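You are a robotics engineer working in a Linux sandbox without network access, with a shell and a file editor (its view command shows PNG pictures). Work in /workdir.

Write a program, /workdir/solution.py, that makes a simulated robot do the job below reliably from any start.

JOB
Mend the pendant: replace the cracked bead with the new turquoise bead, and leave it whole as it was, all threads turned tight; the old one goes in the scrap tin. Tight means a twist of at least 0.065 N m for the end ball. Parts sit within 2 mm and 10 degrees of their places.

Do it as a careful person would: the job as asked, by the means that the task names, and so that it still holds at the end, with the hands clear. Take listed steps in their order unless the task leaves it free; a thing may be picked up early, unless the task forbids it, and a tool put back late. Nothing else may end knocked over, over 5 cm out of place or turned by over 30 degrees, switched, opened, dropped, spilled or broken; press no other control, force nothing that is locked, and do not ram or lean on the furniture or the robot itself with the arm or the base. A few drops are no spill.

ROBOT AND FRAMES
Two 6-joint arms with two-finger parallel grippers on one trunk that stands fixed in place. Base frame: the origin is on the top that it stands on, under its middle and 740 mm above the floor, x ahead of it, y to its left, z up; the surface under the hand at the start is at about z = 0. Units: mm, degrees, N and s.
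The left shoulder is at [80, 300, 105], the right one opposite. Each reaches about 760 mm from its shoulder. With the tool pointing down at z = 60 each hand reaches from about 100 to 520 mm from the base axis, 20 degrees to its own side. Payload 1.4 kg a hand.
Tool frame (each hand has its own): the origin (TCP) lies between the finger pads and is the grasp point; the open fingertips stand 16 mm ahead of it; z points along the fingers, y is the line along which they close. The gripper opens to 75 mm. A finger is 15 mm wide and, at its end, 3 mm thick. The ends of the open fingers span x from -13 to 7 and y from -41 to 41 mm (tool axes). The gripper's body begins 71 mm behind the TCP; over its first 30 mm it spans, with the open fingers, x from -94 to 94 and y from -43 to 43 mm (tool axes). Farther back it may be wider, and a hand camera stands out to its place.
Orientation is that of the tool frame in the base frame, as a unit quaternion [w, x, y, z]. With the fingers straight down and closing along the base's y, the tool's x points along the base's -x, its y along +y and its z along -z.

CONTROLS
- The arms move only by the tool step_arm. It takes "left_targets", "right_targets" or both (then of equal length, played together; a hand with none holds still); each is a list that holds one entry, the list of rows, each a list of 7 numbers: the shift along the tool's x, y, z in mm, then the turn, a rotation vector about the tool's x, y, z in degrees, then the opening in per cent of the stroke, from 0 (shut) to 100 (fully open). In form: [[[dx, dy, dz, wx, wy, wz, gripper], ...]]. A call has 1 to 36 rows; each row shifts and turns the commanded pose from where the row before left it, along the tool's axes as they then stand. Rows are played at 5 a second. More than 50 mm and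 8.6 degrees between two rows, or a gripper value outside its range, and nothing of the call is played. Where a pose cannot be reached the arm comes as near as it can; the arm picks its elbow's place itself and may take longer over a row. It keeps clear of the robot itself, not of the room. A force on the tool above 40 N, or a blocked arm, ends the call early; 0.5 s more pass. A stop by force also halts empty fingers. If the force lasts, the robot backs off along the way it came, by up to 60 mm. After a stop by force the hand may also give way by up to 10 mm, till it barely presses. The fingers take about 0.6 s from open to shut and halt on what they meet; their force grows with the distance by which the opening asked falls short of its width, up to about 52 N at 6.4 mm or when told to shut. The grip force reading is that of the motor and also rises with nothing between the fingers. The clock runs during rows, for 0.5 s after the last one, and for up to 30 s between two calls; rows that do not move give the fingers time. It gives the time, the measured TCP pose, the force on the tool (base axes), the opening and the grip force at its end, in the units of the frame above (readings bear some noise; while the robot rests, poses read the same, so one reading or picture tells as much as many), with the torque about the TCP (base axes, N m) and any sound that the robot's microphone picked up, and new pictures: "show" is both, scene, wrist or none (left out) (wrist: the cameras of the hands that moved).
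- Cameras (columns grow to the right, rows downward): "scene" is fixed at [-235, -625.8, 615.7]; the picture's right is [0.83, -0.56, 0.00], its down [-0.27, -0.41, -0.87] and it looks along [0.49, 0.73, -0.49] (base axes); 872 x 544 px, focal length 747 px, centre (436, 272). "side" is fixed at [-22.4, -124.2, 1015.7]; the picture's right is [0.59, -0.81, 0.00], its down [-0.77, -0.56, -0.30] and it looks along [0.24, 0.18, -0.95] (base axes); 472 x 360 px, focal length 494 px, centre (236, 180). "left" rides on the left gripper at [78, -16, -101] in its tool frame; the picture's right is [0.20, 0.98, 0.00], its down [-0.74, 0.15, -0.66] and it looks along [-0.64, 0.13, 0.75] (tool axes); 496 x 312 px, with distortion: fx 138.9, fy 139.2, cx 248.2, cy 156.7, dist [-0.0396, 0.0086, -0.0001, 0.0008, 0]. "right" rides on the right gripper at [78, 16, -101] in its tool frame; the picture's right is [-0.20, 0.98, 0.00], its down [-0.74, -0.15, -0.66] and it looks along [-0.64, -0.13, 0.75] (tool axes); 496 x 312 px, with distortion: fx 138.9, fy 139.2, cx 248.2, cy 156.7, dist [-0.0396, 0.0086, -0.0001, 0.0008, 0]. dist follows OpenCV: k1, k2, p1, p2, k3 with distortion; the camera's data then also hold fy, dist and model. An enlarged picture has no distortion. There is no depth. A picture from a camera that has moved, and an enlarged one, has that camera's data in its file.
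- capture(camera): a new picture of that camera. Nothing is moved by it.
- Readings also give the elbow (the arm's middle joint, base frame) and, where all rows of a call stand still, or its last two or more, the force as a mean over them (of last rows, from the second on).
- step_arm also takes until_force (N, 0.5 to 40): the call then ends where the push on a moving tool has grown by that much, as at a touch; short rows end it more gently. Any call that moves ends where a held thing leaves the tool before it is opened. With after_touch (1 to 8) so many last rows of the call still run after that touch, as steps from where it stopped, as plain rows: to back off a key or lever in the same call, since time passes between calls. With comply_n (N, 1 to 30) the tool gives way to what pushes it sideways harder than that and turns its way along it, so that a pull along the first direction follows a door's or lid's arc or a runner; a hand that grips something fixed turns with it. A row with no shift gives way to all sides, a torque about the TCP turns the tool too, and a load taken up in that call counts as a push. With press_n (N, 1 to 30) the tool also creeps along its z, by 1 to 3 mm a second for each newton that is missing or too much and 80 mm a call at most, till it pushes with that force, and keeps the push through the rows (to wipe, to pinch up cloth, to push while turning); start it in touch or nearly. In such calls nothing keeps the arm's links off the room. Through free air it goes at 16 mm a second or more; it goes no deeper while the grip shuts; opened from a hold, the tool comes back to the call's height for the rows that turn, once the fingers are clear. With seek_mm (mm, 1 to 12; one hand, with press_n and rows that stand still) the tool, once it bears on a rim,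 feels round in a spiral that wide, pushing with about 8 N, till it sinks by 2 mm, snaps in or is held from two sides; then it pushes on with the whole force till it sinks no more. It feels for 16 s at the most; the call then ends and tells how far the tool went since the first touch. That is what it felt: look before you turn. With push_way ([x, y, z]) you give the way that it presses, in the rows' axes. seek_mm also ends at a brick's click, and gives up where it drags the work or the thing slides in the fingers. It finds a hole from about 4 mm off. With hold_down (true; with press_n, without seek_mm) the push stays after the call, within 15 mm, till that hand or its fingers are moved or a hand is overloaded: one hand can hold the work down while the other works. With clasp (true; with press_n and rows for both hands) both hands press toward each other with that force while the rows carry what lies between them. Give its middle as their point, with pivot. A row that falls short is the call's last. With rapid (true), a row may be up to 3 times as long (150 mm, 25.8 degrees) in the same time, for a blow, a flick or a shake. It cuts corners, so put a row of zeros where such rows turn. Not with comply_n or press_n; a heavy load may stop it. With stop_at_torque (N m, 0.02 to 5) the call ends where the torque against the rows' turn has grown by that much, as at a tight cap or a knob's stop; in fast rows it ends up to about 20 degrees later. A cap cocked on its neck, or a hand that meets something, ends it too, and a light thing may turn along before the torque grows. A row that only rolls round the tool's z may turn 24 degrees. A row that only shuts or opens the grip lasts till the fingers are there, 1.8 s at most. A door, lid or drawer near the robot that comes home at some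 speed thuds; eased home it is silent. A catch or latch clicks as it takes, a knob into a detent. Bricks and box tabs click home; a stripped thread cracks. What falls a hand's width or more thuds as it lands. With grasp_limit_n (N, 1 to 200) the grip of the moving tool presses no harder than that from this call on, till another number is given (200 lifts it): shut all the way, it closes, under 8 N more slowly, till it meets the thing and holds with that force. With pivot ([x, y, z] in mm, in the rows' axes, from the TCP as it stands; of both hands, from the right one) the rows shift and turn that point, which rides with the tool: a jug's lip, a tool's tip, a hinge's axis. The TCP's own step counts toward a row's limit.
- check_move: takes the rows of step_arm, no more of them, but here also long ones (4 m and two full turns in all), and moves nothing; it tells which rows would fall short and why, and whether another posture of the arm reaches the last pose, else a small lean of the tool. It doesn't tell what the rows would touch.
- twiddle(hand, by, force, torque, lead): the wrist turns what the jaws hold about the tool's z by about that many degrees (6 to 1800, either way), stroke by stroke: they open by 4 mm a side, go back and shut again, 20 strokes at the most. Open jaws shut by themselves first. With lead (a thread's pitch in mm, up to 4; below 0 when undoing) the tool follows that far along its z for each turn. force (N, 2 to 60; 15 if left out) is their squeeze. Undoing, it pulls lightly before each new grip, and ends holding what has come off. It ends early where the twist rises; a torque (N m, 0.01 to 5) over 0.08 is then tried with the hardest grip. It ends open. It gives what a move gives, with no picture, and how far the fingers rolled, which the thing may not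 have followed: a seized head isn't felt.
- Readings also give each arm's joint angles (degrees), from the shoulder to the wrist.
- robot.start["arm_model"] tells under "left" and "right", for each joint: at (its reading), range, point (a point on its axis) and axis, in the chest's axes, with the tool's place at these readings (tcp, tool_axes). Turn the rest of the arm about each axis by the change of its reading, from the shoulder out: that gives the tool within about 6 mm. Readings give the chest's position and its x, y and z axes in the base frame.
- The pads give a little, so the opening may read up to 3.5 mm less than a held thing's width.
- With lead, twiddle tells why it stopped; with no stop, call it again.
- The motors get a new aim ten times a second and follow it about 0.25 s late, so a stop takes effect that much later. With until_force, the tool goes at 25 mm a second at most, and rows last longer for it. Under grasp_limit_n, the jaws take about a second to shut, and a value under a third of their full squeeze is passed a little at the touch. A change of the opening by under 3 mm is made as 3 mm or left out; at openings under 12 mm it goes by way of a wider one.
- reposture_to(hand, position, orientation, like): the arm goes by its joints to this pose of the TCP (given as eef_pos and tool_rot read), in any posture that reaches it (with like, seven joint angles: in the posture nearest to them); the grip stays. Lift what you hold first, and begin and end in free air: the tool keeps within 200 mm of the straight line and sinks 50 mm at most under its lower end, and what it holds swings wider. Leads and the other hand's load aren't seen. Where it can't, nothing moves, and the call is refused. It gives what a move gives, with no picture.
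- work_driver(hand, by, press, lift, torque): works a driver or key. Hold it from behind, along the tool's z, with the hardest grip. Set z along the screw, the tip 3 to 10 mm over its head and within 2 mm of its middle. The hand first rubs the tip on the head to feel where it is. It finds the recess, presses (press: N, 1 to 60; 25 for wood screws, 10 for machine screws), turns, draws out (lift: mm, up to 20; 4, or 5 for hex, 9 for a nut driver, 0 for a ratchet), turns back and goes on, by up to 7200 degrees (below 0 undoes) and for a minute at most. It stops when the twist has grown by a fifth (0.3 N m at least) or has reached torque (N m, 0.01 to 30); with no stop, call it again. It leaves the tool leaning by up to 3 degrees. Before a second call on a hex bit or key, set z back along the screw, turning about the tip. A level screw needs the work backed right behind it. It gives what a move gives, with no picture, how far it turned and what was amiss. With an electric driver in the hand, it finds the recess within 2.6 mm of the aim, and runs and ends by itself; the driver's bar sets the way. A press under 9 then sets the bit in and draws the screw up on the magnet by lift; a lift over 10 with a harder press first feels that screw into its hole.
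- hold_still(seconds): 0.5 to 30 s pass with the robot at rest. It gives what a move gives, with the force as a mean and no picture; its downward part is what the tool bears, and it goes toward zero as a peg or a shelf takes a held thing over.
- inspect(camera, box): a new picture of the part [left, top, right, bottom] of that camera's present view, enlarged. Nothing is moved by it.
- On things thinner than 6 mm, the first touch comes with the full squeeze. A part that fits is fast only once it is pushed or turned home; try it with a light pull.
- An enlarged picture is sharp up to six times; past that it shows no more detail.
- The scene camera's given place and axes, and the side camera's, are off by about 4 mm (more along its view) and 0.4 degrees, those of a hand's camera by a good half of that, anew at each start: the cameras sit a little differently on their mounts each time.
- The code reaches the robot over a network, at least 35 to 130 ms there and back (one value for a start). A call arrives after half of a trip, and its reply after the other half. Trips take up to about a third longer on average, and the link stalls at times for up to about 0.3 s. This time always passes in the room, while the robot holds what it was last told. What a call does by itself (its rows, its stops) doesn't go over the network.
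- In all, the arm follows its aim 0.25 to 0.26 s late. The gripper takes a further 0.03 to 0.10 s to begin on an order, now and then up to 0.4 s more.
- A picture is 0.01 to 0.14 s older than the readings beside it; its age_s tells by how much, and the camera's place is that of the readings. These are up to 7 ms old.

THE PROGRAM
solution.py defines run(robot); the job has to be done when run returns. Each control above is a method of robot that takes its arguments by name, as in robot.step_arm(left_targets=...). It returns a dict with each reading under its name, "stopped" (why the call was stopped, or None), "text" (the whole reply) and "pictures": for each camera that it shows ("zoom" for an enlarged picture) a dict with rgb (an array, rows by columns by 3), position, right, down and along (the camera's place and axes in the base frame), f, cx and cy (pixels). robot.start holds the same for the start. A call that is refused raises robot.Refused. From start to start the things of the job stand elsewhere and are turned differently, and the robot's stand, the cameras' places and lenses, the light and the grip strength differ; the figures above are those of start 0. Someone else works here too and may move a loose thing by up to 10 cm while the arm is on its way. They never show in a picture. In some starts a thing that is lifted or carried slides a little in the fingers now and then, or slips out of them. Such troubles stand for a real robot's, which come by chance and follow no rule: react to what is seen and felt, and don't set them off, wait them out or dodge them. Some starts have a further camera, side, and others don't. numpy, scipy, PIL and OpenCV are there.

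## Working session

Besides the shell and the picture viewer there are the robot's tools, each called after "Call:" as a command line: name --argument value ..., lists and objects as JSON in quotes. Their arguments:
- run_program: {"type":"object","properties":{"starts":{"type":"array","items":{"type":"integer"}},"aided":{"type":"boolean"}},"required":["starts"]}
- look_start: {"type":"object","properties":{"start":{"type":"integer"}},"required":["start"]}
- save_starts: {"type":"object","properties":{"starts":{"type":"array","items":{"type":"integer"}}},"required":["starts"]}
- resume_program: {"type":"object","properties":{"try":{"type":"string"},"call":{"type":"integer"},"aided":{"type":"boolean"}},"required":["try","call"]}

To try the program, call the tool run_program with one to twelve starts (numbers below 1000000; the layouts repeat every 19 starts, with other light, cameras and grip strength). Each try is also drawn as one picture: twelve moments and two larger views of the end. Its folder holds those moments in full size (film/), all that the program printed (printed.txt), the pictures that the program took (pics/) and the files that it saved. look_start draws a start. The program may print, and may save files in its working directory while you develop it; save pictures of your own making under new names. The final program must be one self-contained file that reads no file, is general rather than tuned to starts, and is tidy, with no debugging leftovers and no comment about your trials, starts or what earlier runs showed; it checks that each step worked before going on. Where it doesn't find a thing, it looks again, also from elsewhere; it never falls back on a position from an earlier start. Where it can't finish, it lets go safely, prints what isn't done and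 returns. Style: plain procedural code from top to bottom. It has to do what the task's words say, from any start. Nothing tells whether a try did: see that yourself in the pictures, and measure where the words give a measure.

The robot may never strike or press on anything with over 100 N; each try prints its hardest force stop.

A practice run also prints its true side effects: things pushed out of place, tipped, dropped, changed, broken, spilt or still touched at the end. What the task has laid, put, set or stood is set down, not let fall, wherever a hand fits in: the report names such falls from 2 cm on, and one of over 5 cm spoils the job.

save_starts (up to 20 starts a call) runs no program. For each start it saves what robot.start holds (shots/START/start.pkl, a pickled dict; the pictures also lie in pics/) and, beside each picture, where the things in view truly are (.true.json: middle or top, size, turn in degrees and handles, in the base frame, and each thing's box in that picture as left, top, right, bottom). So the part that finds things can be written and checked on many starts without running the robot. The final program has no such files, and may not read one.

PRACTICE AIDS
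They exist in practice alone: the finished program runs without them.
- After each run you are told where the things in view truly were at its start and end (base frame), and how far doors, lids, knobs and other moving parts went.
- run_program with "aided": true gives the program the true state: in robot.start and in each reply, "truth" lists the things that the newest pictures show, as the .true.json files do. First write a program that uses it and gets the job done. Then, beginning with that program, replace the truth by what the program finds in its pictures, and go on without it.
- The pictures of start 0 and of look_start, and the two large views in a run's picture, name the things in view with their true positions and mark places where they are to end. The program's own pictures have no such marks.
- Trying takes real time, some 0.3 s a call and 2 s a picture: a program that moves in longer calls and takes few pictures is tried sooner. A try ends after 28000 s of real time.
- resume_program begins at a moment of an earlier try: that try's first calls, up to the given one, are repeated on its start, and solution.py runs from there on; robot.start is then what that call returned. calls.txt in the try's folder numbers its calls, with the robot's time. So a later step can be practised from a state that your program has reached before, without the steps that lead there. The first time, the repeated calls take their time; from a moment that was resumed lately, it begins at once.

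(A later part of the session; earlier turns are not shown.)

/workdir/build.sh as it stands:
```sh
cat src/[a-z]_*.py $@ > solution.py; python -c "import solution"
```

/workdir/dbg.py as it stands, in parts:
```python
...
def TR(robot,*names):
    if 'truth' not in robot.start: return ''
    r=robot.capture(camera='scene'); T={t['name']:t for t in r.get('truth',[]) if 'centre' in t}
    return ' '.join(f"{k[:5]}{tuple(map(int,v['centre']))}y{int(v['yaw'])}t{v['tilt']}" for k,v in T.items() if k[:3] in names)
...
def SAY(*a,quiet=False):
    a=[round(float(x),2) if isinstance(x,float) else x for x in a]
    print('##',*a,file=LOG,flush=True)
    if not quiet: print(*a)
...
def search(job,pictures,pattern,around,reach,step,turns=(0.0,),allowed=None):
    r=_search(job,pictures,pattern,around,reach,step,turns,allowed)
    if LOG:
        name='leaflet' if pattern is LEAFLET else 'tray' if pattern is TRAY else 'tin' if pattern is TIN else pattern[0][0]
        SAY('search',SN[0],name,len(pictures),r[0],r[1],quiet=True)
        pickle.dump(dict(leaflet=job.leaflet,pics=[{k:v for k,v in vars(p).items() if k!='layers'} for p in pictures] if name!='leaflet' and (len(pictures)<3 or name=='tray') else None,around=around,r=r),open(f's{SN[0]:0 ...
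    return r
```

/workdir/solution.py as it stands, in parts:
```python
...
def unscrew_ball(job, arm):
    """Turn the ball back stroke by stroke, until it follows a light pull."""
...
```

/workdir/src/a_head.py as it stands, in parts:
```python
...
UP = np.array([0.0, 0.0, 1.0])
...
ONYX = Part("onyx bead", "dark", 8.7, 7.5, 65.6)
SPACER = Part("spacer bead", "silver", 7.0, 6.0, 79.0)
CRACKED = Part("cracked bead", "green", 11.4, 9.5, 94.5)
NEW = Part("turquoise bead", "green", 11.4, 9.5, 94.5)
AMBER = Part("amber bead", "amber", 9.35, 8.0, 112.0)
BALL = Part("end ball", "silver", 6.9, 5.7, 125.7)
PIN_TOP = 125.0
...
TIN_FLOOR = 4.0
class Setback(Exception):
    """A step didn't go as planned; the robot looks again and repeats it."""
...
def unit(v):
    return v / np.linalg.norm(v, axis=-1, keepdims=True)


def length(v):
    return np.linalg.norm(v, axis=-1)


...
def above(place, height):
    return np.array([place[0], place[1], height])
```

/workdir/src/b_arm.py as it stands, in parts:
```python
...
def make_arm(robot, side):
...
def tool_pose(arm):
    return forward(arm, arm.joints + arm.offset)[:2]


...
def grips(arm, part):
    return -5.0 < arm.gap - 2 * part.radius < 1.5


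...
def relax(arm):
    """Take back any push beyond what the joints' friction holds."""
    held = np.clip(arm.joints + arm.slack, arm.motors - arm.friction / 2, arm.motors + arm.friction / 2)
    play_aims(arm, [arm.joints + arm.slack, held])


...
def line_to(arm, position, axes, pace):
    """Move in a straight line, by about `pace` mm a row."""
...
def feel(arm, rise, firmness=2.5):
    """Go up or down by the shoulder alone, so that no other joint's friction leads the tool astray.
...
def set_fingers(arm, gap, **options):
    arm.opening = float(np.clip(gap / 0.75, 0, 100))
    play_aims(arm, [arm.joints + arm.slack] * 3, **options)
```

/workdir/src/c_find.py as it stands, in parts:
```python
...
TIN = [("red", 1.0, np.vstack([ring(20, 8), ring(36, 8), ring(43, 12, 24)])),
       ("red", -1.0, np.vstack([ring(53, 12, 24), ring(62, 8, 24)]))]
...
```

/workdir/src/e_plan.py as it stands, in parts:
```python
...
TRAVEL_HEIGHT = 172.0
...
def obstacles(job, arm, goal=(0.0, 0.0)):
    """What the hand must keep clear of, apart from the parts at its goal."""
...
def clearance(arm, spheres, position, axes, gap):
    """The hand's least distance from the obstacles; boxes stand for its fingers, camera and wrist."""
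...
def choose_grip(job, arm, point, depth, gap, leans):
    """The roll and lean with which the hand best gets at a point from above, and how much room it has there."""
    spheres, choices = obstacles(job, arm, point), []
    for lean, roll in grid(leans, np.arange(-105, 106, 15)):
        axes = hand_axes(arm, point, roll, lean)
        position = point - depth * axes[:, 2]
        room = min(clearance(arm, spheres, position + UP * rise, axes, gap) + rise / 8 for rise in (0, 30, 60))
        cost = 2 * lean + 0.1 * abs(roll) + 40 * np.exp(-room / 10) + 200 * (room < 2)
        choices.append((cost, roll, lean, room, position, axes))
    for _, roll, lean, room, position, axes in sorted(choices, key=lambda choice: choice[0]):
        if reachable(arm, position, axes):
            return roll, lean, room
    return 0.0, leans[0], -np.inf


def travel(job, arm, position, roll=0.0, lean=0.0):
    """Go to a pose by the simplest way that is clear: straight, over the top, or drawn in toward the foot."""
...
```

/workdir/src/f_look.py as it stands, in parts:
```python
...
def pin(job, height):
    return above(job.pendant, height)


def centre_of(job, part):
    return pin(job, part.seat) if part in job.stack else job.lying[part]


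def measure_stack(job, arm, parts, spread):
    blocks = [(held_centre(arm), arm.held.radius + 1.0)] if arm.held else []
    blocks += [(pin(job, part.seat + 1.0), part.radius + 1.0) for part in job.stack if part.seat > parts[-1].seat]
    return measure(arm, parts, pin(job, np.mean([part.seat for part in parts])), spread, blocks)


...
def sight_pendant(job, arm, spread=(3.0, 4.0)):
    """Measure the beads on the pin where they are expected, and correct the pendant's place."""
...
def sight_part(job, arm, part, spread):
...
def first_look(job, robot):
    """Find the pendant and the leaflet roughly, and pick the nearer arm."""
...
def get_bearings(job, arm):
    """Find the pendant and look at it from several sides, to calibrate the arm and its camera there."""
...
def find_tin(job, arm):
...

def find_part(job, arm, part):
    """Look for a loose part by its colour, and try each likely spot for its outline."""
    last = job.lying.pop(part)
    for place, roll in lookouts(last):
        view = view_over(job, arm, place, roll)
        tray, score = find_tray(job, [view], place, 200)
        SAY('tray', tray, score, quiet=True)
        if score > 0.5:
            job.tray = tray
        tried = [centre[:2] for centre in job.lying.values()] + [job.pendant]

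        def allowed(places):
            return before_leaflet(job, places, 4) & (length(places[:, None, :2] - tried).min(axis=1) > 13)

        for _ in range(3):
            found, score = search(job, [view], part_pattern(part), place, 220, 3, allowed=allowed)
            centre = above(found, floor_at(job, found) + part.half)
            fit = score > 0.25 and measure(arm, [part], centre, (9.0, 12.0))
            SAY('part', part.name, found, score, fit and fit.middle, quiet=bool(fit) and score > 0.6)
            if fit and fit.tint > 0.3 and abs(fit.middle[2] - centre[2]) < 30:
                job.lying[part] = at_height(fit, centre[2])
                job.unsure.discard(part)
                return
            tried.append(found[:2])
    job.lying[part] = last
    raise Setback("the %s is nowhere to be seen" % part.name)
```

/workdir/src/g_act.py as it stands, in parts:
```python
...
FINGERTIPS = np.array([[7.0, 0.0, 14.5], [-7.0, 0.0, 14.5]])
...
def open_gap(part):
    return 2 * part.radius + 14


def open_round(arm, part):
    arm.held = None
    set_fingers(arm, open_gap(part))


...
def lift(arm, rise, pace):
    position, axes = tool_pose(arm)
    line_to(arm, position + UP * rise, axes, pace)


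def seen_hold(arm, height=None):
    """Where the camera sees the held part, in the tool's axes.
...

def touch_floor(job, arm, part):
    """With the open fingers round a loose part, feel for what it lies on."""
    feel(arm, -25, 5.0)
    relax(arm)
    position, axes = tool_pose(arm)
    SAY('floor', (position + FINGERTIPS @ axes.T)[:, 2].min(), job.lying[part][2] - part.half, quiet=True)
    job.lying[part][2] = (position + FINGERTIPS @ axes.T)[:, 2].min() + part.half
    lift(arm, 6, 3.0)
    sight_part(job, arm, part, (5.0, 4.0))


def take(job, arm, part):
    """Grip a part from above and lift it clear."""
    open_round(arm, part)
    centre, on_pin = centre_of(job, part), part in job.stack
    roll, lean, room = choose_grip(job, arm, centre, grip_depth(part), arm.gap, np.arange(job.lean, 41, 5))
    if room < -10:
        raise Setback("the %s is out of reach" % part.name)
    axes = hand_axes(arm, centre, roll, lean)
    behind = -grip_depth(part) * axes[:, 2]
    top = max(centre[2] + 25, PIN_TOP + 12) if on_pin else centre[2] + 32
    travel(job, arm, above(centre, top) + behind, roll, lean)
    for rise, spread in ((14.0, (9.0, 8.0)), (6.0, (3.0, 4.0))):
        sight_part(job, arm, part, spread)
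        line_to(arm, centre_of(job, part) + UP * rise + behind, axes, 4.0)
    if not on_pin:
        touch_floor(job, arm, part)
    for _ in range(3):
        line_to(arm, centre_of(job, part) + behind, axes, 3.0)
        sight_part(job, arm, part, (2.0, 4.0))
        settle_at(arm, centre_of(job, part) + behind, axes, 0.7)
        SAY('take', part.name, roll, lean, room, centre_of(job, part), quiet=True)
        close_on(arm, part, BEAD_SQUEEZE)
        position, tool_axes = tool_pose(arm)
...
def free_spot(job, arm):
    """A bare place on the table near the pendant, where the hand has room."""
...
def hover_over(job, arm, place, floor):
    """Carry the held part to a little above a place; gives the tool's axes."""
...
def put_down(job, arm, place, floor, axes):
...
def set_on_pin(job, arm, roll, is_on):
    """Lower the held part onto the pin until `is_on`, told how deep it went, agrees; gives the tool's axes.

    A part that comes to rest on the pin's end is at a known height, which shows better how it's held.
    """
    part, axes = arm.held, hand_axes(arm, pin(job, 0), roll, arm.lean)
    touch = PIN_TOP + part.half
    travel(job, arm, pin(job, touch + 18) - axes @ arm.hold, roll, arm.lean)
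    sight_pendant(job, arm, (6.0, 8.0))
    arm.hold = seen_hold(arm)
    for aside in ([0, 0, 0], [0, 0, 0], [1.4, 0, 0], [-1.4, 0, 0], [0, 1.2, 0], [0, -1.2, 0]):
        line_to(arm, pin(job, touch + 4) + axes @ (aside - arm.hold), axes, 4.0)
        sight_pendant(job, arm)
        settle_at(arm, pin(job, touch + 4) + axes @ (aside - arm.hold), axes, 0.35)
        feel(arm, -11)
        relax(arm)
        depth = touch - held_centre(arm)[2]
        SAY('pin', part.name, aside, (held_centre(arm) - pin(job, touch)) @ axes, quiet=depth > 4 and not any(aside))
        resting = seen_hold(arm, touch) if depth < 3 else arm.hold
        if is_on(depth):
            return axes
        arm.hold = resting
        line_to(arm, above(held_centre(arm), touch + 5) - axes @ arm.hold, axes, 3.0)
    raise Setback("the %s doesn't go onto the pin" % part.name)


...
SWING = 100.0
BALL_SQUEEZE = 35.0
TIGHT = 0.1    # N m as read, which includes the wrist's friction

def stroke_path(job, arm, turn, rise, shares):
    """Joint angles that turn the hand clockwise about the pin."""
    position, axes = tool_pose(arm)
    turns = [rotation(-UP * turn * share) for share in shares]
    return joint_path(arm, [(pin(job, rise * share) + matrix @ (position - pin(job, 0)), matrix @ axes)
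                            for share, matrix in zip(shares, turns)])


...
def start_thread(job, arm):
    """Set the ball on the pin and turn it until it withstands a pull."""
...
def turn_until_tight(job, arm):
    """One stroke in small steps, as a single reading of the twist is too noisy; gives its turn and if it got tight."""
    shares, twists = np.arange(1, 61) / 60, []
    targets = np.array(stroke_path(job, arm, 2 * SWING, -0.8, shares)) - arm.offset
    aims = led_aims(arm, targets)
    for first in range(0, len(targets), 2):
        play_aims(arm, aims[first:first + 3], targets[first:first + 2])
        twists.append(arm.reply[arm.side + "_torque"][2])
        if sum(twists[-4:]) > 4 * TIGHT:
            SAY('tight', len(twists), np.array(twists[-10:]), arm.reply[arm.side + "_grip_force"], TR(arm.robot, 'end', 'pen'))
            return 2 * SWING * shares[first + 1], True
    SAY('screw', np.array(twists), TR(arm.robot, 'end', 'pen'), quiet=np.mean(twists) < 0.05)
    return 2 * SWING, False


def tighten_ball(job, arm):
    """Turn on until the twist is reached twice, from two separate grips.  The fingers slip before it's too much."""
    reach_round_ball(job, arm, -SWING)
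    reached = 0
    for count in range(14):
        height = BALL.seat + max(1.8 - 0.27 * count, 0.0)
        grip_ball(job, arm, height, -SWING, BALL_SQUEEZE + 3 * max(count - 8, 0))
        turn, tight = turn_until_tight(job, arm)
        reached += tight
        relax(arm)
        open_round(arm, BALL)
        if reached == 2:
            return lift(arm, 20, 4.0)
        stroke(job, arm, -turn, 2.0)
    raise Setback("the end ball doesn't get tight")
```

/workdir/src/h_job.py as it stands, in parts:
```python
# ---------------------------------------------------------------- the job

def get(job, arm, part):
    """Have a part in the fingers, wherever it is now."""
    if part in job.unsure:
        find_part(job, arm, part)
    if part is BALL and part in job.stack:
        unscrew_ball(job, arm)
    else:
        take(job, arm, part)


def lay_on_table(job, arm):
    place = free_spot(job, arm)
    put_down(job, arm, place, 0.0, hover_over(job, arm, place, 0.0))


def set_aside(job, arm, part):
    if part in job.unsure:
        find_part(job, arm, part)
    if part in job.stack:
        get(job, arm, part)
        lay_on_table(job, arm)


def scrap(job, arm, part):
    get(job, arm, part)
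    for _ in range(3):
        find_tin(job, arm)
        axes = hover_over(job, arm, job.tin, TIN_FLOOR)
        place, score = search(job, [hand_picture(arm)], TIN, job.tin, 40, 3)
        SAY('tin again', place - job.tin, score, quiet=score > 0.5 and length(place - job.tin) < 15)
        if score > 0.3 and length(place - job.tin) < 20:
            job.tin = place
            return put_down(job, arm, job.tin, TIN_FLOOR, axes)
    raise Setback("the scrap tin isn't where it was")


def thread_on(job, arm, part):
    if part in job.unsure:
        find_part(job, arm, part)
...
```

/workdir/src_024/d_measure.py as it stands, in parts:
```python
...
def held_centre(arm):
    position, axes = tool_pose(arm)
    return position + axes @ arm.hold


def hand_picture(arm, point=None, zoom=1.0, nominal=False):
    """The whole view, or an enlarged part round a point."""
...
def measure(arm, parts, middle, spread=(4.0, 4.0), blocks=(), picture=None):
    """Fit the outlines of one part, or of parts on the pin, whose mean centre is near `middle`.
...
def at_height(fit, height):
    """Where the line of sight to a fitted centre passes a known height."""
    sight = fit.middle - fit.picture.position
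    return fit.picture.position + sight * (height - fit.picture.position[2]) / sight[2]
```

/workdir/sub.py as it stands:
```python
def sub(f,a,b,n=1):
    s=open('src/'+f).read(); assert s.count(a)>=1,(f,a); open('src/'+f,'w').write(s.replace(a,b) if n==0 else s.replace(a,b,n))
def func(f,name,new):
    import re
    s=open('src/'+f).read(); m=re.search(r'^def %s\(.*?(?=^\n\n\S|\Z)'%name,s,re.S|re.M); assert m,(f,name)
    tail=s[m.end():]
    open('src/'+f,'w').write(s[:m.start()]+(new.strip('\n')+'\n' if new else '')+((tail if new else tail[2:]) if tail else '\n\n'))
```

```bash
cd /workdir && cp -r src src_027 && python - <<'E'
from sub import *
sub('e_plan.py',"np.arange(-105, 106, 15)","np.arange(-105, 106, 7.5)")
func('g_act.py','touch_floor','''
def touch_floor(job, arm, part):
    """With the open fingers round a loose part, feel for what it lies on."""
    if feel(arm, -25, 5.0):
        raise Setback("the %s isn't as high as it seemed" % part.name)
    relax(arm)
    position, axes = tool_pose(arm)
    SAY('floor', (position + FINGERTIPS @ axes.T)[:, 2].min(), job.lying[part][2] - part.half, quiet=True)
    job.lying[part][2] = (position + FINGERTIPS @ axes.T)[:, 2].min() + part.half
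    lift(arm, 6, 3.0)
    sight_part(job, arm, part, (5.0, 4.0))
''')
sub('g_act.py','''    top = max(centre[2] + 25, PIN_TOP + 12) if on_pin else centre[2] + 32
    travel(job, arm, above(centre, top) + behind, roll, lean)
    for rise, spread in ((14.0, (9.0, 8.0)), (6.0, (3.0, 4.0))):
        sight_part(job, arm, part, spread)
        line_to(arm, centre_of(job, part) + UP * rise + behind, axes, 4.0)
''','''    aside = 0.0 if on_pin else away_from_rims(job, arm, centre, centre + behind, axes)
    top = max(centre[2] + 25, PIN_TOP + 12) if on_pin else centre[2] + 32
    travel(job, arm, above(centre, top) + behind, roll, lean)
    for rise, spread in ((14.0, (9.0, 8.0)), (6.0, (3.0, 4.0))):
        sight_part(job, arm, part, spread)
        line_to(arm, centre_of(job, part) + UP * rise + behind + aside, axes, 4.0)
''')
sub('g_act.py','''def touch_floor(''','''def away_from_rims(job, arm, centre, position, axes):
    """A shift along the fingers' width that lets them come down beside a part with room to spare."""
    spheres, level = obstacles(job, arm, centre), unit(above(axes[:, 0], 0))
    return max((shift * level for shift in (0, -4, 4, -8, 8)),
               key=lambda aside: min(clearance(arm, spheres, position + aside, axes, arm.gap), 10.0))


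def touch_floor(''')
sub('g_act.py','''        feel(arm, -11)
        relax(arm)
''','''        feel(arm, -11)
        if part is not BALL and 1 < touch - held_centre(arm)[2] < 4:
            feel(arm, -4, 1.5)
        relax(arm)
''')
sub('g_act.py',"resting = seen_hold(arm, touch) if depth < 3 else arm.hold","resting = seen_hold(arm, touch) if depth < (1.2 if part is BALL else 4) else arm.hold")
sub('g_act.py',"TIGHT = 0.1    #","TIGHT = 0.115    #")
sub('g_act.py',"BALL_SQUEEZE + 3 * max(count - 8, 0))","BALL_SQUEEZE + 5 + 3 * max(count - 8, 0))")
sub('g_act.py',"stroke_path(job, arm, 2 * SWING, -0.8, shares)","stroke_path(job, arm, 2 * SWING, -1.2, shares)")

sub('f_look.py','''def find_part(job, arm, part):
    """Look for a loose part by its colour, and try each likely spot for its outline."""
    last = job.lying.pop(part)
''','''def seen_on_pin(job, arm, part):
    """Whether a part sits at its place on the pin."""
    travel(job, arm, pin(job, 158), 0.0, job.lean)
    sight_pendant(job, arm, (6.0, 8.0))
    seat = pin(job, part.seat + (part is BALL))
    fit = measure(arm, [part], seat, (2.0, 0.0))
    SAY('on pin?', part.name, fit and (fit.middle - seat, fit.match, fit.tint))
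    return bool(fit) and fit.match > 0.6 and fit.tint > 0.3 and length(at_height(fit, seat[2]) - seat) < 2.5


def find_part(job, arm, part):
    """Look for a loose part by its colour, and try each likely spot for its outline."""
    if length(job.lying[part][:2] - job.pendant) < 25 and seen_on_pin(job, arm, part):
        job.stack.append(part)
        job.unsure.discard(part)
        del job.lying[part]
        return
    last = job.lying.pop(part)
''')
open('src/h_job.py','w').write('''# ---------------------------------------------------------------- the job

def lay_on_table(job, arm):
    place = free_spot(job, arm)
    put_down(job, arm, place, 0.0, hover_over(job, arm, place, 0.0))


def set_aside(job, arm, part):
    if part in job.stack:
        (unscrew_ball if part is BALL else take)(job, arm, part)
        lay_on_table(job, arm)


def scrap(job, arm, part):
    take(job, arm, part)
    for _ in range(3):
        find_tin(job, arm)
        axes = hover_over(job, arm, job.tin, TIN_FLOOR)
        place, score = search(job, [hand_picture(arm)], TIN, job.tin, 40, 3)
        SAY('tin again', place - job.tin, score, quiet=score > 0.5 and length(place - job.tin) < 15)
        if score > 0.3 and length(place - job.tin) < 20:
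            job.tin = place
            return put_down(job, arm, job.tin, TIN_FLOOR, axes)
    raise Setback("the scrap tin isn't where it was")


def thread_on(job, arm, part):
    if part not in job.stack:
        take(job, arm, part)
        roll = choose_grip(job, arm, pin(job, part.seat), arm.hold[2], open_gap(part), [arm.lean])[0]
        axes = set_on_pin(job, arm, roll, lambda depth: depth > 4)
        line_to(arm, above(held_centre(arm), part.seat + 3) - axes @ arm.hold, axes, 2.5)
        feel(arm, -10)
        relax(arm)
        SAY('seat', part.name, held_centre(arm) - pin(job, part.seat), quiet=abs(held_centre(arm)[2] - part.seat) < 2.5)
        job.stack.append(part)
        open_round(arm, part)
        lift(arm, PIN_TOP + 12 - part.seat, 5.0)
    sight_pendant(job, arm)


def screw_on(job, arm, part):
    if part not in job.stack:
        take(job, arm, part)
        start_thread(job, arm)
    tighten_ball(job, arm)
    lift(arm, 12, 6.0)
    if not measure_stack(job, arm, job.stack, (4.0, 4.0)):
        job.unsure.add("pendant")
        raise Setback("the pendant doesn't look whole")


def recover(job, arm):
    """After a setback: note what was dropped, and get the hand clear."""
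    part, arm.held = arm.held, None
    relax(arm)
    if part:
        set_fingers(arm, 0)
    if part and grips(arm, part):
        arm.held = part
    else:
        set_fingers(arm, open_gap(NEW))
        if part:
            job.lying[part] = above(held_centre(arm), part.half)
            job.unsure.add(part)
    lift(arm, max(TRAVEL_HEIGHT - 10 - tool_pose(arm)[0][2], 1.0), 5.0)


def let_go(job, arm):
    """Set down what is held and get the hand clear."""
    for _ in range(3):
        try:
            recover(job, arm)
            if arm.held:
                lay_on_table(job, arm)
            return
        except Setback as setback:
            print("Setback:", setback)


def carry_out(job, arm, step, part):
    """Do one step, looking again after each setback; gives whether it worked."""
    for attempt in range(5):
        try:
            if attempt:
                recover(job, arm)
            if "pendant" in job.unsure:
                get_bearings(job, arm)
            if arm.held:
                lay_on_table(job, arm)
            if part in job.unsure:
                find_part(job, arm, part)
            step(job, arm, part)
            return True
        except Setback as setback:
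            print("Setback:", setback)
            SAY(arm.reply['time'], arm.gap, tool_pose(arm)[0], TR(arm.robot, part.name[:3]))
    return False


def run(robot):
    job = SimpleNamespace(
        arms={side: make_arm(robot, side) for side in ("left", "right")}, stack=[ONYX, SPACER, CRACKED, AMBER, BALL],
        lying={}, unsure={"pendant"}, leaflet=None, tray=None, tin=None, calibrated=False, ball_loose=False)
    arm = first_look(job, robot)
    steps = [(set_aside, BALL), (set_aside, AMBER), (scrap, CRACKED), (thread_on, NEW), (thread_on, AMBER),
             (screw_on, BALL)]
    while steps and carry_out(job, arm, *steps[0]):
        del steps[0]
    if steps:
        let_go(job, arm)
        print("Not done:", "; ".join("%s the %s" % (step.__name__.replace("_", " "), part.name) for step, part in steps))
    else:
        print("The pendant is mended.")


''')
sub('g_act.py',"SAY('tight', len(twists), np.array(twists[-10:]), arm.reply[arm.side + \"_grip_force\"], TR(arm.robot, 'end', 'pen'))","SAY('tight', len(twists), np.array(twists[-10:]), arm.reply[arm.side + \"_grip_force\"], TR(arm.robot, 'end', 'pen'), quiet=True)")
sub('g_act.py',"quiet=np.mean(twists) < 0.05)","quiet=True)")
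E
sh build.sh dbg.py && echo ok
```

```text
ok
```

Call:
run_program --starts '[11,12,13,14,15,16,17,18]' --aided true

```text
start 11: the program crashed; ended at 47 s after 29 calls; force stops 0; side effects: none; picture: runs/028_start11/film.png
truly, at the start (base frame, mm): pendant clamp middle [214.0, 25.0, 63.0], turned -109.0 degrees; onyx bead middle [214.0, 25.0, 66.0], turned -109.0 degrees; spacer bead middle [214.0, 25.0, 79.0], turned -109.0 degrees; turquoise bead middle [245.0, 187.0, 16.0], turned -65.0 degrees; amber bead middle [214.0, 25.0, 112.0], turned -109.0 degrees; end ball middle [214.0, 25.0, 126.0], turned -109.0 degrees; cracked bead middle [214.0, 25.0, 94.0], turned -109.0 degrees; scrap tin top [307.0, -135.0, 4.0], turned -76.0 degrees; bead tray middle [275.0, 200.0, 7.0], turned -109.0 degrees; scrap tin middle [307.0, -135.0, 9.0], turned -76.0 degrees; leaflet middle [524.0, -67.0, 133.0], turned -81.0 degrees
truly, at the end (base frame, mm): pendant clamp middle [214.0, 25.0, 63.0], turned -109.0 degrees; onyx bead middle [214.0, 25.0, 66.0], turned -109.0 degrees; spacer bead middle [214.0, 25.0, 79.0], turned -109.0 degrees; turquoise bead middle [245.0, 187.0, 16.0], turned -65.0 degrees; amber bead middle [214.0, 25.0, 112.0], turned -109.0 degrees; end ball middle [214.0, 25.0, 126.0], turned -109.0 degrees; cracked bead middle [214.0, 25.0, 94.0], turned -109.0 degrees; scrap tin top [307.0, -135.0, 4.0], turned -76.0 degrees; scrap tin middle [307.0, -135.0, 9.0], turned -76.0 degrees; bead tray middle [275.0, 200.0, 7.0], turned -109.0 degrees; leaflet middle [524.0, -67.0, 133.0], turned -81.0 degrees
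Traceback (most recent call last):
  File "solution.py", line 1396, in run
    while steps and carry_out(job, arm, *steps[0]):
                    ~~~~~~~~~^^^^^^^^^^^^^^^^^^^^^
  File "solution.py", line 1381, in carry_out
    step(job, arm, part)
    ~~~~^^^^^^^^^^^^^^^^
  File "solution.py", line 1298, in set_aside
    (unscrew_ball if part is BALL else take)(job, arm, part)
    ~~~~~~~~~~~~~~~~~~~~~~~~~~~~~~~~~~~~~~~~^^^^^^^^^^^^^^^^
TypeError: unscrew_ball() takes 2 positional arguments but 3 were given

start 12: the program crashed; ended at 45 s after 29 calls; force stops 0; side effects: none; picture: runs/028_start12/film.png
truly, at the start (base frame, mm): pendant clamp middle [260.0, 36.0, 63.0], turned -97.0 degrees; onyx bead middle [260.0, 36.0, 66.0], turned -97.0 degrees; spacer bead middle [260.0, 36.0, 79.0], turned -97.0 degrees; turquoise bead middle [238.0, 196.0, 16.0], turned 6.0 degrees; amber bead middle [260.0, 36.0, 112.0], turned -97.0 degrees; end ball middle [260.0, 36.0, 126.0], turned -97.0 degrees; cracked bead middle [260.0, 36.0, 94.0], turned -97.0 degrees; scrap tin top [268.0, -123.0, 4.0], turned -102.0 degrees; bead tray middle [232.0, 195.0, 7.0], turned -102.0 degrees; scrap tin middle [268.0, -123.0, 9.0], turned -102.0 degrees; leaflet middle [502.0, 30.0, 133.0], turned -74.0 degrees
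truly, at the end (base frame, mm): pendant clamp middle [260.0, 36.0, 63.0], turned -97.0 degrees; onyx bead middle [260.0, 36.0, 66.0], turned -97.0 degrees; spacer bead middle [260.0, 36.0, 79.0], turned -97.0 degrees; turquoise bead middle [238.0, 196.0, 16.0], turned 6.0 degrees; amber bead middle [260.0, 36.0, 112.0], turned -97.0 degrees; end ball middle [260.0, 36.0, 126.0], turned -97.0 degrees; cracked bead middle [260.0, 36.0, 94.0], turned -97.0 degrees; scrap tin top [268.0, -123.0, 4.0], turned -102.0 degrees; scrap tin middle [268.0, -123.0, 9.0], turned -102.0 degrees; bead tray middle [232.0, 195.0, 7.0], turned -102.0 degrees; leaflet middle [502.0, 30.0, 133.0], turned -74.0 degrees
Traceback (most recent call last):
  File "solution.py", line 1396, in run
    while steps and carry_out(job, arm, *steps[0]):
                    ~~~~~~~~~^^^^^^^^^^^^^^^^^^^^^
  File "solution.py", line 1381, in carry_out
    step(job, arm, part)
    ~~~~^^^^^^^^^^^^^^^^
  File "solution.py", line 1298, in set_aside
    (unscrew_ball if part is BALL else take)(job, arm, part)
    ~~~~~~~~~~~~~~~~~~~~~~~~~~~~~~~~~~~~~~~~^^^^^^^^^^^^^^^^
TypeError: unscrew_ball() takes 2 positional arguments but 3 were given

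start 13: the program crashed; ended at 47 s after 30 calls; force stops 0; side effects: none; picture: runs/028_start13/film.png
truly, at the start (base frame, mm): pendant clamp middle [146.0, 58.0, 63.0], turned -69.0 degrees; onyx bead middle [146.0, 58.0, 66.0], turned -69.0 degrees; spacer bead middle [146.0, 58.0, 79.0], turned -69.0 degrees; turquoise bead middle [276.0, 240.0, 16.0], turned 34.0 degrees; amber bead middle [146.0, 58.0, 112.0], turned -69.0 degrees; end ball middle [146.0, 58.0, 126.0], turned -69.0 degrees; cracked bead middle [146.0, 58.0, 94.0], turned -69.0 degrees; scrap tin top [285.0, -42.0, 4.0], turned -87.0 degrees; bead tray middle [252.0, 261.0, 7.0], turned -102.0 degrees; leaflet middle [465.0, 126.0, 133.0], turned -93.0 degrees; scrap tin middle [285.0, -42.0, 9.0], turned -87.0 degrees
truly, at the end (base frame, mm): pendant clamp middle [146.0, 58.0, 63.0], turned -69.0 degrees; onyx bead middle [146.0, 58.0, 66.0], turned -69.0 degrees; spacer bead middle [146.0, 58.0, 79.0], turned -69.0 degrees; turquoise bead middle [276.0, 240.0, 16.0], turned 34.0 degrees; amber bead middle [146.0, 58.0, 112.0], turned -69.0 degrees; end ball middle [146.0, 58.0, 126.0], turned -69.0 degrees; cracked bead middle [146.0, 58.0, 94.0], turned -69.0 degrees; scrap tin top [285.0, -42.0, 4.0], turned -87.0 degrees; scrap tin middle [285.0, -42.0, 9.0], turned -87.0 degrees; bead tray middle [252.0, 261.0, 7.0], turned -102.0 degrees; leaflet middle [465.0, 126.0, 133.0], turned -93.0 degrees
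Traceback (most recent call last):
  File "solution.py", line 1396, in run
    while steps and carry_out(job, arm, *steps[0]):
                    ~~~~~~~~~^^^^^^^^^^^^^^^^^^^^^
  File "solution.py", line 1381, in carry_out
    step(job, arm, part)
    ~~~~^^^^^^^^^^^^^^^^
  File "solution.py", line 1298, in set_aside
    (unscrew_ball if part is BALL else take)(job, arm, part)
    ~~~~~~~~~~~~~~~~~~~~~~~~~~~~~~~~~~~~~~~~^^^^^^^^^^^^^^^^
TypeError: unscrew_ball() takes 2 positional arguments but 3 were given

start 14: the program crashed; ended at 47 s after 30 calls; force stops 0; side effects: none; picture: runs/028_start14/film.png
truly, at the start (base frame, mm): pendant clamp middle [119.0, 118.0, 63.0], turned -71.0 degrees; onyx bead middle [119.0, 118.0, 66.0], turned -71.0 degrees; spacer bead middle [119.0, 118.0, 79.0], turned -71.0 degrees; turquoise bead middle [229.0, 318.0, 16.0], turned -109.0 degrees; amber bead middle [119.0, 118.0, 112.0], turned -71.0 degrees; end ball middle [119.0, 118.0, 126.0], turned -71.0 degrees; cracked bead middle [119.0, 118.0, 94.0], turned -71.0 degrees; scrap tin top [300.0, -5.0, 4.0], turned -58.0 degrees; bead tray middle [270.0, 296.0, 7.0], turned -96.0 degrees; leaflet middle [486.0, 2.0, 133.0], turned -92.0 degrees; scrap tin middle [300.0, -5.0, 9.0], turned -58.0 degrees
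truly, at the end (base frame, mm): pendant clamp middle [119.0, 118.0, 63.0], turned -71.0 degrees; onyx bead middle [119.0, 118.0, 66.0], turned -71.0 degrees; spacer bead middle [119.0, 118.0, 79.0], turned -71.0 degrees; turquoise bead middle [229.0, 318.0, 16.0], turned -109.0 degrees; amber bead middle [119.0, 118.0, 112.0], turned -71.0 degrees; end ball middle [119.0, 118.0, 126.0], turned -71.0 degrees; cracked bead middle [119.0, 118.0, 94.0], turned -71.0 degrees; scrap tin top [300.0, -5.0, 4.0], turned -58.0 degrees; scrap tin middle [300.0, -5.0, 9.0], turned -58.0 degrees; bead tray middle [270.0, 296.0, 7.0], turned -96.0 degrees; leaflet middle [486.0, 2.0, 133.0], turned -92.0 degrees
Traceback (most recent call last):
  File "solution.py", line 1396, in run
    while steps and carry_out(job, arm, *steps[0]):
                    ~~~~~~~~~^^^^^^^^^^^^^^^^^^^^^
  File "solution.py", line 1381, in carry_out
    step(job, arm, part)
    ~~~~^^^^^^^^^^^^^^^^
  File "solution.py", line 1298, in set_aside
    (unscrew_ball if part is BALL else take)(job, arm, part)
    ~~~~~~~~~~~~~~~~~~~~~~~~~~~~~~~~~~~~~~~~^^^^^^^^^^^^^^^^
TypeError: unscrew_ball() takes 2 positional arguments but 3 were given

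start 15: the program crashed; ended at 46 s after 29 calls; force stops 0; side effects: none; picture: runs/028_start15/film.png
truly, at the start (base frame, mm): pendant clamp middle [131.0, 69.0, 63.0], turned -64.0 degrees; onyx bead middle [131.0, 69.0, 66.0], turned -64.0 degrees; turquoise bead middle [238.0, 322.0, 16.0], turned -5.0 degrees; amber bead middle [131.0, 69.0, 112.0], turned -64.0 degrees; end ball middle [131.0, 69.0, 126.0], turned -64.0 degrees; cracked bead middle [131.0, 69.0, 94.0], turned -64.0 degrees; scrap tin top [264.0, -9.0, 4.0], turned -73.0 degrees; bead tray middle [239.0, 277.0, 7.0], turned -104.0 degrees; leaflet middle [480.0, 51.0, 133.0], turned -85.0 degrees; scrap tin middle [264.0, -9.0, 9.0], turned -73.0 degrees
truly, at the end (base frame, mm): pendant clamp middle [131.0, 69.0, 63.0], turned -64.0 degrees; onyx bead middle [131.0, 69.0, 66.0], turned -64.0 degrees; turquoise bead middle [238.0, 322.0, 16.0], turned -5.0 degrees; amber bead middle [131.0, 69.0, 112.0], turned -64.0 degrees; end ball middle [131.0, 69.0, 126.0], turned -64.0 degrees; cracked bead middle [131.0, 69.0, 94.0], turned -64.0 degrees; scrap tin top [264.0, -9.0, 4.0], turned -73.0 degrees; scrap tin middle [264.0, -9.0, 9.0], turned -73.0 degrees; bead tray middle [239.0, 277.0, 7.0], turned -104.0 degrees; leaflet middle [480.0, 51.0, 133.0], turned -85.0 degrees
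Traceback (most recent call last):
  File "solution.py", line 1396, in run
    while steps and carry_out(job, arm, *steps[0]):
                    ~~~~~~~~~^^^^^^^^^^^^^^^^^^^^^
  File "solution.py", line 1381, in carry_out
    step(job, arm, part)
    ~~~~^^^^^^^^^^^^^^^^
  File "solution.py", line 1298, in set_aside
    (unscrew_ball if part is BALL else take)(job, arm, part)
    ~~~~~~~~~~~~~~~~~~~~~~~~~~~~~~~~~~~~~~~~^^^^^^^^^^^^^^^^
TypeError: unscrew_ball() takes 2 positional arguments but 3 were given

start 16: the program crashed; ended at 46 s after 29 calls; force stops 0; side effects: none; picture: runs/028_start16/film.png
truly, at the start (base frame, mm): pendant clamp middle [219.0, 51.0, 63.0], turned -94.0 degrees; onyx bead middle [219.0, 51.0, 66.0], turned -94.0 degrees; spacer bead middle [219.0, 51.0, 79.0], turned -94.0 degrees; turquoise bead middle [288.0, 163.0, 16.0], turned -134.0 degrees; amber bead middle [219.0, 51.0, 112.0], turned -94.0 degrees; end ball middle [219.0, 51.0, 126.0], turned -94.0 degrees; cracked bead middle [219.0, 51.0, 94.0], turned -94.0 degrees; scrap tin top [267.0, -67.0, 4.0], turned -86.0 degrees; bead tray middle [276.0, 198.0, 7.0], turned -96.0 degrees; scrap tin middle [267.0, -67.0, 9.0], turned -86.0 degrees; leaflet middle [503.0, 6.0, 133.0], turned -103.0 degrees
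truly, at the end (base frame, mm): pendant clamp middle [219.0, 51.0, 63.0], turned -94.0 degrees; onyx bead middle [219.0, 51.0, 66.0], turned -94.0 degrees; spacer bead middle [219.0, 51.0, 79.0], turned -94.0 degrees; turquoise bead middle [288.0, 163.0, 16.0], turned -134.0 degrees; amber bead middle [219.0, 51.0, 112.0], turned -94.0 degrees; end ball middle [219.0, 51.0, 126.0], turned -94.0 degrees; cracked bead middle [219.0, 51.0, 94.0], turned -94.0 degrees; scrap tin top [267.0, -67.0, 4.0], turned -86.0 degrees; scrap tin middle [267.0, -67.0, 9.0], turned -86.0 degrees; bead tray middle [276.0, 198.0, 7.0], turned -96.0 degrees; leaflet middle [503.0, 6.0, 133.0], turned -103.0 degrees
Traceback (most recent call last):
  File "solution.py", line 1396, in run
    while steps and carry_out(job, arm, *steps[0]):
                    ~~~~~~~~~^^^^^^^^^^^^^^^^^^^^^
  File "solution.py", line 1381, in carry_out
    step(job, arm, part)
    ~~~~^^^^^^^^^^^^^^^^
  File "solution.py", line 1298, in set_aside
    (unscrew_ball if part is BALL else take)(job, arm, part)
    ~~~~~~~~~~~~~~~~~~~~~~~~~~~~~~~~~~~~~~~~^^^^^^^^^^^^^^^^
TypeError: unscrew_ball() takes 2 positional arguments but 3 were given

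start 17: the program crashed; ended at 48 s after 29 calls; force stops 0; side effects: none; picture: runs/028_start17/film.png
truly, at the start (base frame, mm): pendant clamp middle [131.0, 76.0, 63.0], turned -83.0 degrees; onyx bead middle [131.0, 76.0, 66.0], turned -83.0 degrees; spacer bead middle [131.0, 76.0, 79.0], turned -83.0 degrees; turquoise bead middle [238.0, 279.0, 16.0], turned -142.0 degrees; amber bead middle [131.0, 76.0, 112.0], turned -83.0 degrees; end ball middle [131.0, 76.0, 126.0], turned -83.0 degrees; cracked bead middle [131.0, 76.0, 94.0], turned -83.0 degrees; scrap tin top [276.0, -17.0, 4.0], turned 72.0 degrees; bead tray middle [269.0, 250.0, 7.0], turned -89.0 degrees; leaflet middle [505.0, -12.0, 133.0], turned -106.0 degrees; scrap tin middle [276.0, -17.0, 9.0], turned 72.0 degrees
truly, at the end (base frame, mm): pendant clamp middle [131.0, 76.0, 63.0], turned -83.0 degrees; onyx bead middle [131.0, 76.0, 66.0], turned -83.0 degrees; spacer bead middle [131.0, 76.0, 79.0], turned -83.0 degrees; turquoise bead middle [238.0, 279.0, 16.0], turned -142.0 degrees; amber bead middle [131.0, 76.0, 112.0], turned -83.0 degrees; end ball middle [131.0, 76.0, 126.0], turned -83.0 degrees; cracked bead middle [131.0, 76.0, 94.0], turned -83.0 degrees; scrap tin top [276.0, -17.0, 4.0], turned 72.0 degrees; scrap tin middle [276.0, -17.0, 9.0], turned 72.0 degrees; bead tray middle [269.0, 250.0, 7.0], turned -89.0 degrees; leaflet middle [505.0, -12.0, 133.0], turned -106.0 degrees
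Traceback (most recent call last):
  File "solution.py", line 1396, in run
    while steps and carry_out(job, arm, *steps[0]):
                    ~~~~~~~~~^^^^^^^^^^^^^^^^^^^^^
  File "solution.py", line 1381, in carry_out
    step(job, arm, part)
    ~~~~^^^^^^^^^^^^^^^^
  File "solution.py", line 1298, in set_aside
    (unscrew_ball if part is BALL else take)(job, arm, part)
    ~~~~~~~~~~~~~~~~~~~~~~~~~~~~~~~~~~~~~~~~^^^^^^^^^^^^^^^^
TypeError: unscrew_ball() takes 2 positional arguments but 3 were given

start 18: the program crashed; ended at 50 s after 29 calls; force stops 0; side effects: none; picture: runs/028_start18/film.png
truly, at the start (base frame, mm): pendant clamp middle [212.0, 41.0, 63.0], turned -62.0 degrees; onyx bead middle [212.0, 41.0, 66.0], turned -62.0 degrees; spacer bead middle [212.0, 41.0, 79.0], turned -62.0 degrees; turquoise bead middle [242.0, 146.0, 16.0], turned 72.0 degrees; amber bead middle [212.0, 41.0, 112.0], turned -62.0 degrees; end ball middle [212.0, 41.0, 126.0], turned -62.0 degrees; cracked bead middle [212.0, 41.0, 94.0], turned -62.0 degrees; scrap tin top [257.0, -119.0, 4.0], turned -114.0 degrees; bead tray middle [270.0, 190.0, 7.0], turned -90.0 degrees; leaflet middle [485.0, 76.0, 133.0], turned -101.0 degrees; scrap tin middle [257.0, -119.0, 9.0], turned -114.0 degrees; plate tray middle [305.0, 195.0, -303.0], turned -90.0 degrees
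truly, at the end (base frame, mm): pendant clamp middle [212.0, 41.0, 63.0], turned -62.0 degrees; onyx bead middle [212.0, 41.0, 66.0], turned -62.0 degrees; spacer bead middle [212.0, 41.0, 79.0], turned -62.0 degrees; turquoise bead middle [242.0, 146.0, 16.0], turned 72.0 degrees; amber bead middle [212.0, 41.0, 112.0], turned -62.0 degrees; end ball middle [212.0, 41.0, 126.0], turned -62.0 degrees; cracked bead middle [212.0, 41.0, 94.0], turned -62.0 degrees; scrap tin top [257.0, -119.0, 4.0], turned -114.0 degrees; bead tray middle [270.0, 190.0, 7.0], turned -90.0 degrees; scrap tin middle [257.0, -119.0, 9.0], turned -114.0 degrees; leaflet middle [485.0, 76.0, 133.0], turned -101.0 degrees
Traceback (most recent call last):
  File "solution.py", line 1396, in run
    while steps and carry_out(job, arm, *steps[0]):
                    ~~~~~~~~~^^^^^^^^^^^^^^^^^^^^^
  File "solution.py", line 1381, in carry_out
    step(job, arm, part)
    ~~~~^^^^^^^^^^^^^^^^
  File "solution.py", line 1298, in set_aside
    (unscrew_ball if part is BALL else take)(job, arm, part)
    ~~~~~~~~~~~~~~~~~~~~~~~~~~~~~~~~~~~~~~~~^^^^^^^^^^^^^^^^
TypeError: unscrew_ball() takes 2 positional arguments but 3 were given
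```

```bash
cd /workdir && python - <<'E'
from sub import *
func('h_job.py','set_aside','''
def set_aside(job, arm, part):
    if part not in job.stack:
        return
    if part is BALL:
        unscrew_ball(job, arm)
    else:
        take(job, arm, part)
    lay_on_table(job, arm)
''')
E
cat > lint.py <<'E'
import ast,sys,builtins,inspect,importlib
src=open('solution.py').read(); tree=ast.parse(src)
import solution
defs={n.name:n for n in tree.body if isinstance(n,ast.FunctionDef)}
for f in defs.values():
    local={a.arg for n in ast.walk(f) if isinstance(n,(ast.FunctionDef,ast.Lambda)) for a in n.args.args+n.args.kwonlyargs+[x for x in (n.args.vararg,n.args.kwarg) if x]}
    stores={n.id for n in ast.walk(f) if isinstance(n,ast.Name) and isinstance(n.ctx,ast.Store)}
    local|=stores|{n.name for n in ast.walk(f) if isinstance(n,(ast.FunctionDef,ast.ExceptHandler)) and n is not f}|{(a.asname or a.name) for n in ast.walk(f) if isinstance(n,ast.Import) for a in n.names}
    loads={n.id for n in ast.walk(f) if isinstance(n,ast.Name) and isinstance(n.ctx,ast.Load)}
    for n in loads-local:
        if not hasattr(solution,n) and not hasattr(builtins,n): print('undefined',n,'in',f.name)
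    if '-u' in sys.argv:
        for n in (stores|{a.arg for a in f.args.args})-loads-{'_'}: print('unused',n,'in',f.name)
    for n in local&set(defs):
        if any(isinstance(c,ast.Call) and getattr(c.func,'id','')==n for c in ast.walk(f)) or '-u' in sys.argv: print('shadows',n,'in',f.name)
    for c in ast.walk(f):
        if isinstance(c,ast.Call) and isinstance(c.func,ast.Name) and c.func.id in defs and c.func.id not in local and not any(isinstance(a,ast.Starred) for a in c.args):
            try: inspect.signature(getattr(solution,c.func.id)).bind(*c.args,**{k.arg:0 for k in c.keywords if k.arg})
            except TypeError as e: print('bad call',c.func.id,'line',c.lineno,e)
if '-u' in sys.argv:
    allloads={n.id for n in ast.walk(tree) if isinstance(n,ast.Name) and isinstance(n.ctx,ast.Load)}
    for n in list(defs)+[t.id for a in tree.body if isinstance(a,ast.Assign) for t in a.targets if isinstance(t,ast.Name)]:
        if n not in allloads and n!='run': print('unused global',n)
    for i,l in enumerate(src.split('\n')):
        if len(l)>120: print('long',i+1)
E
echo 'cat src/[a-z]_*.py $@ > solution.py; python lint.py' > build.sh; sh build.sh dbg.py && echo ok
```

```text
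ok
```

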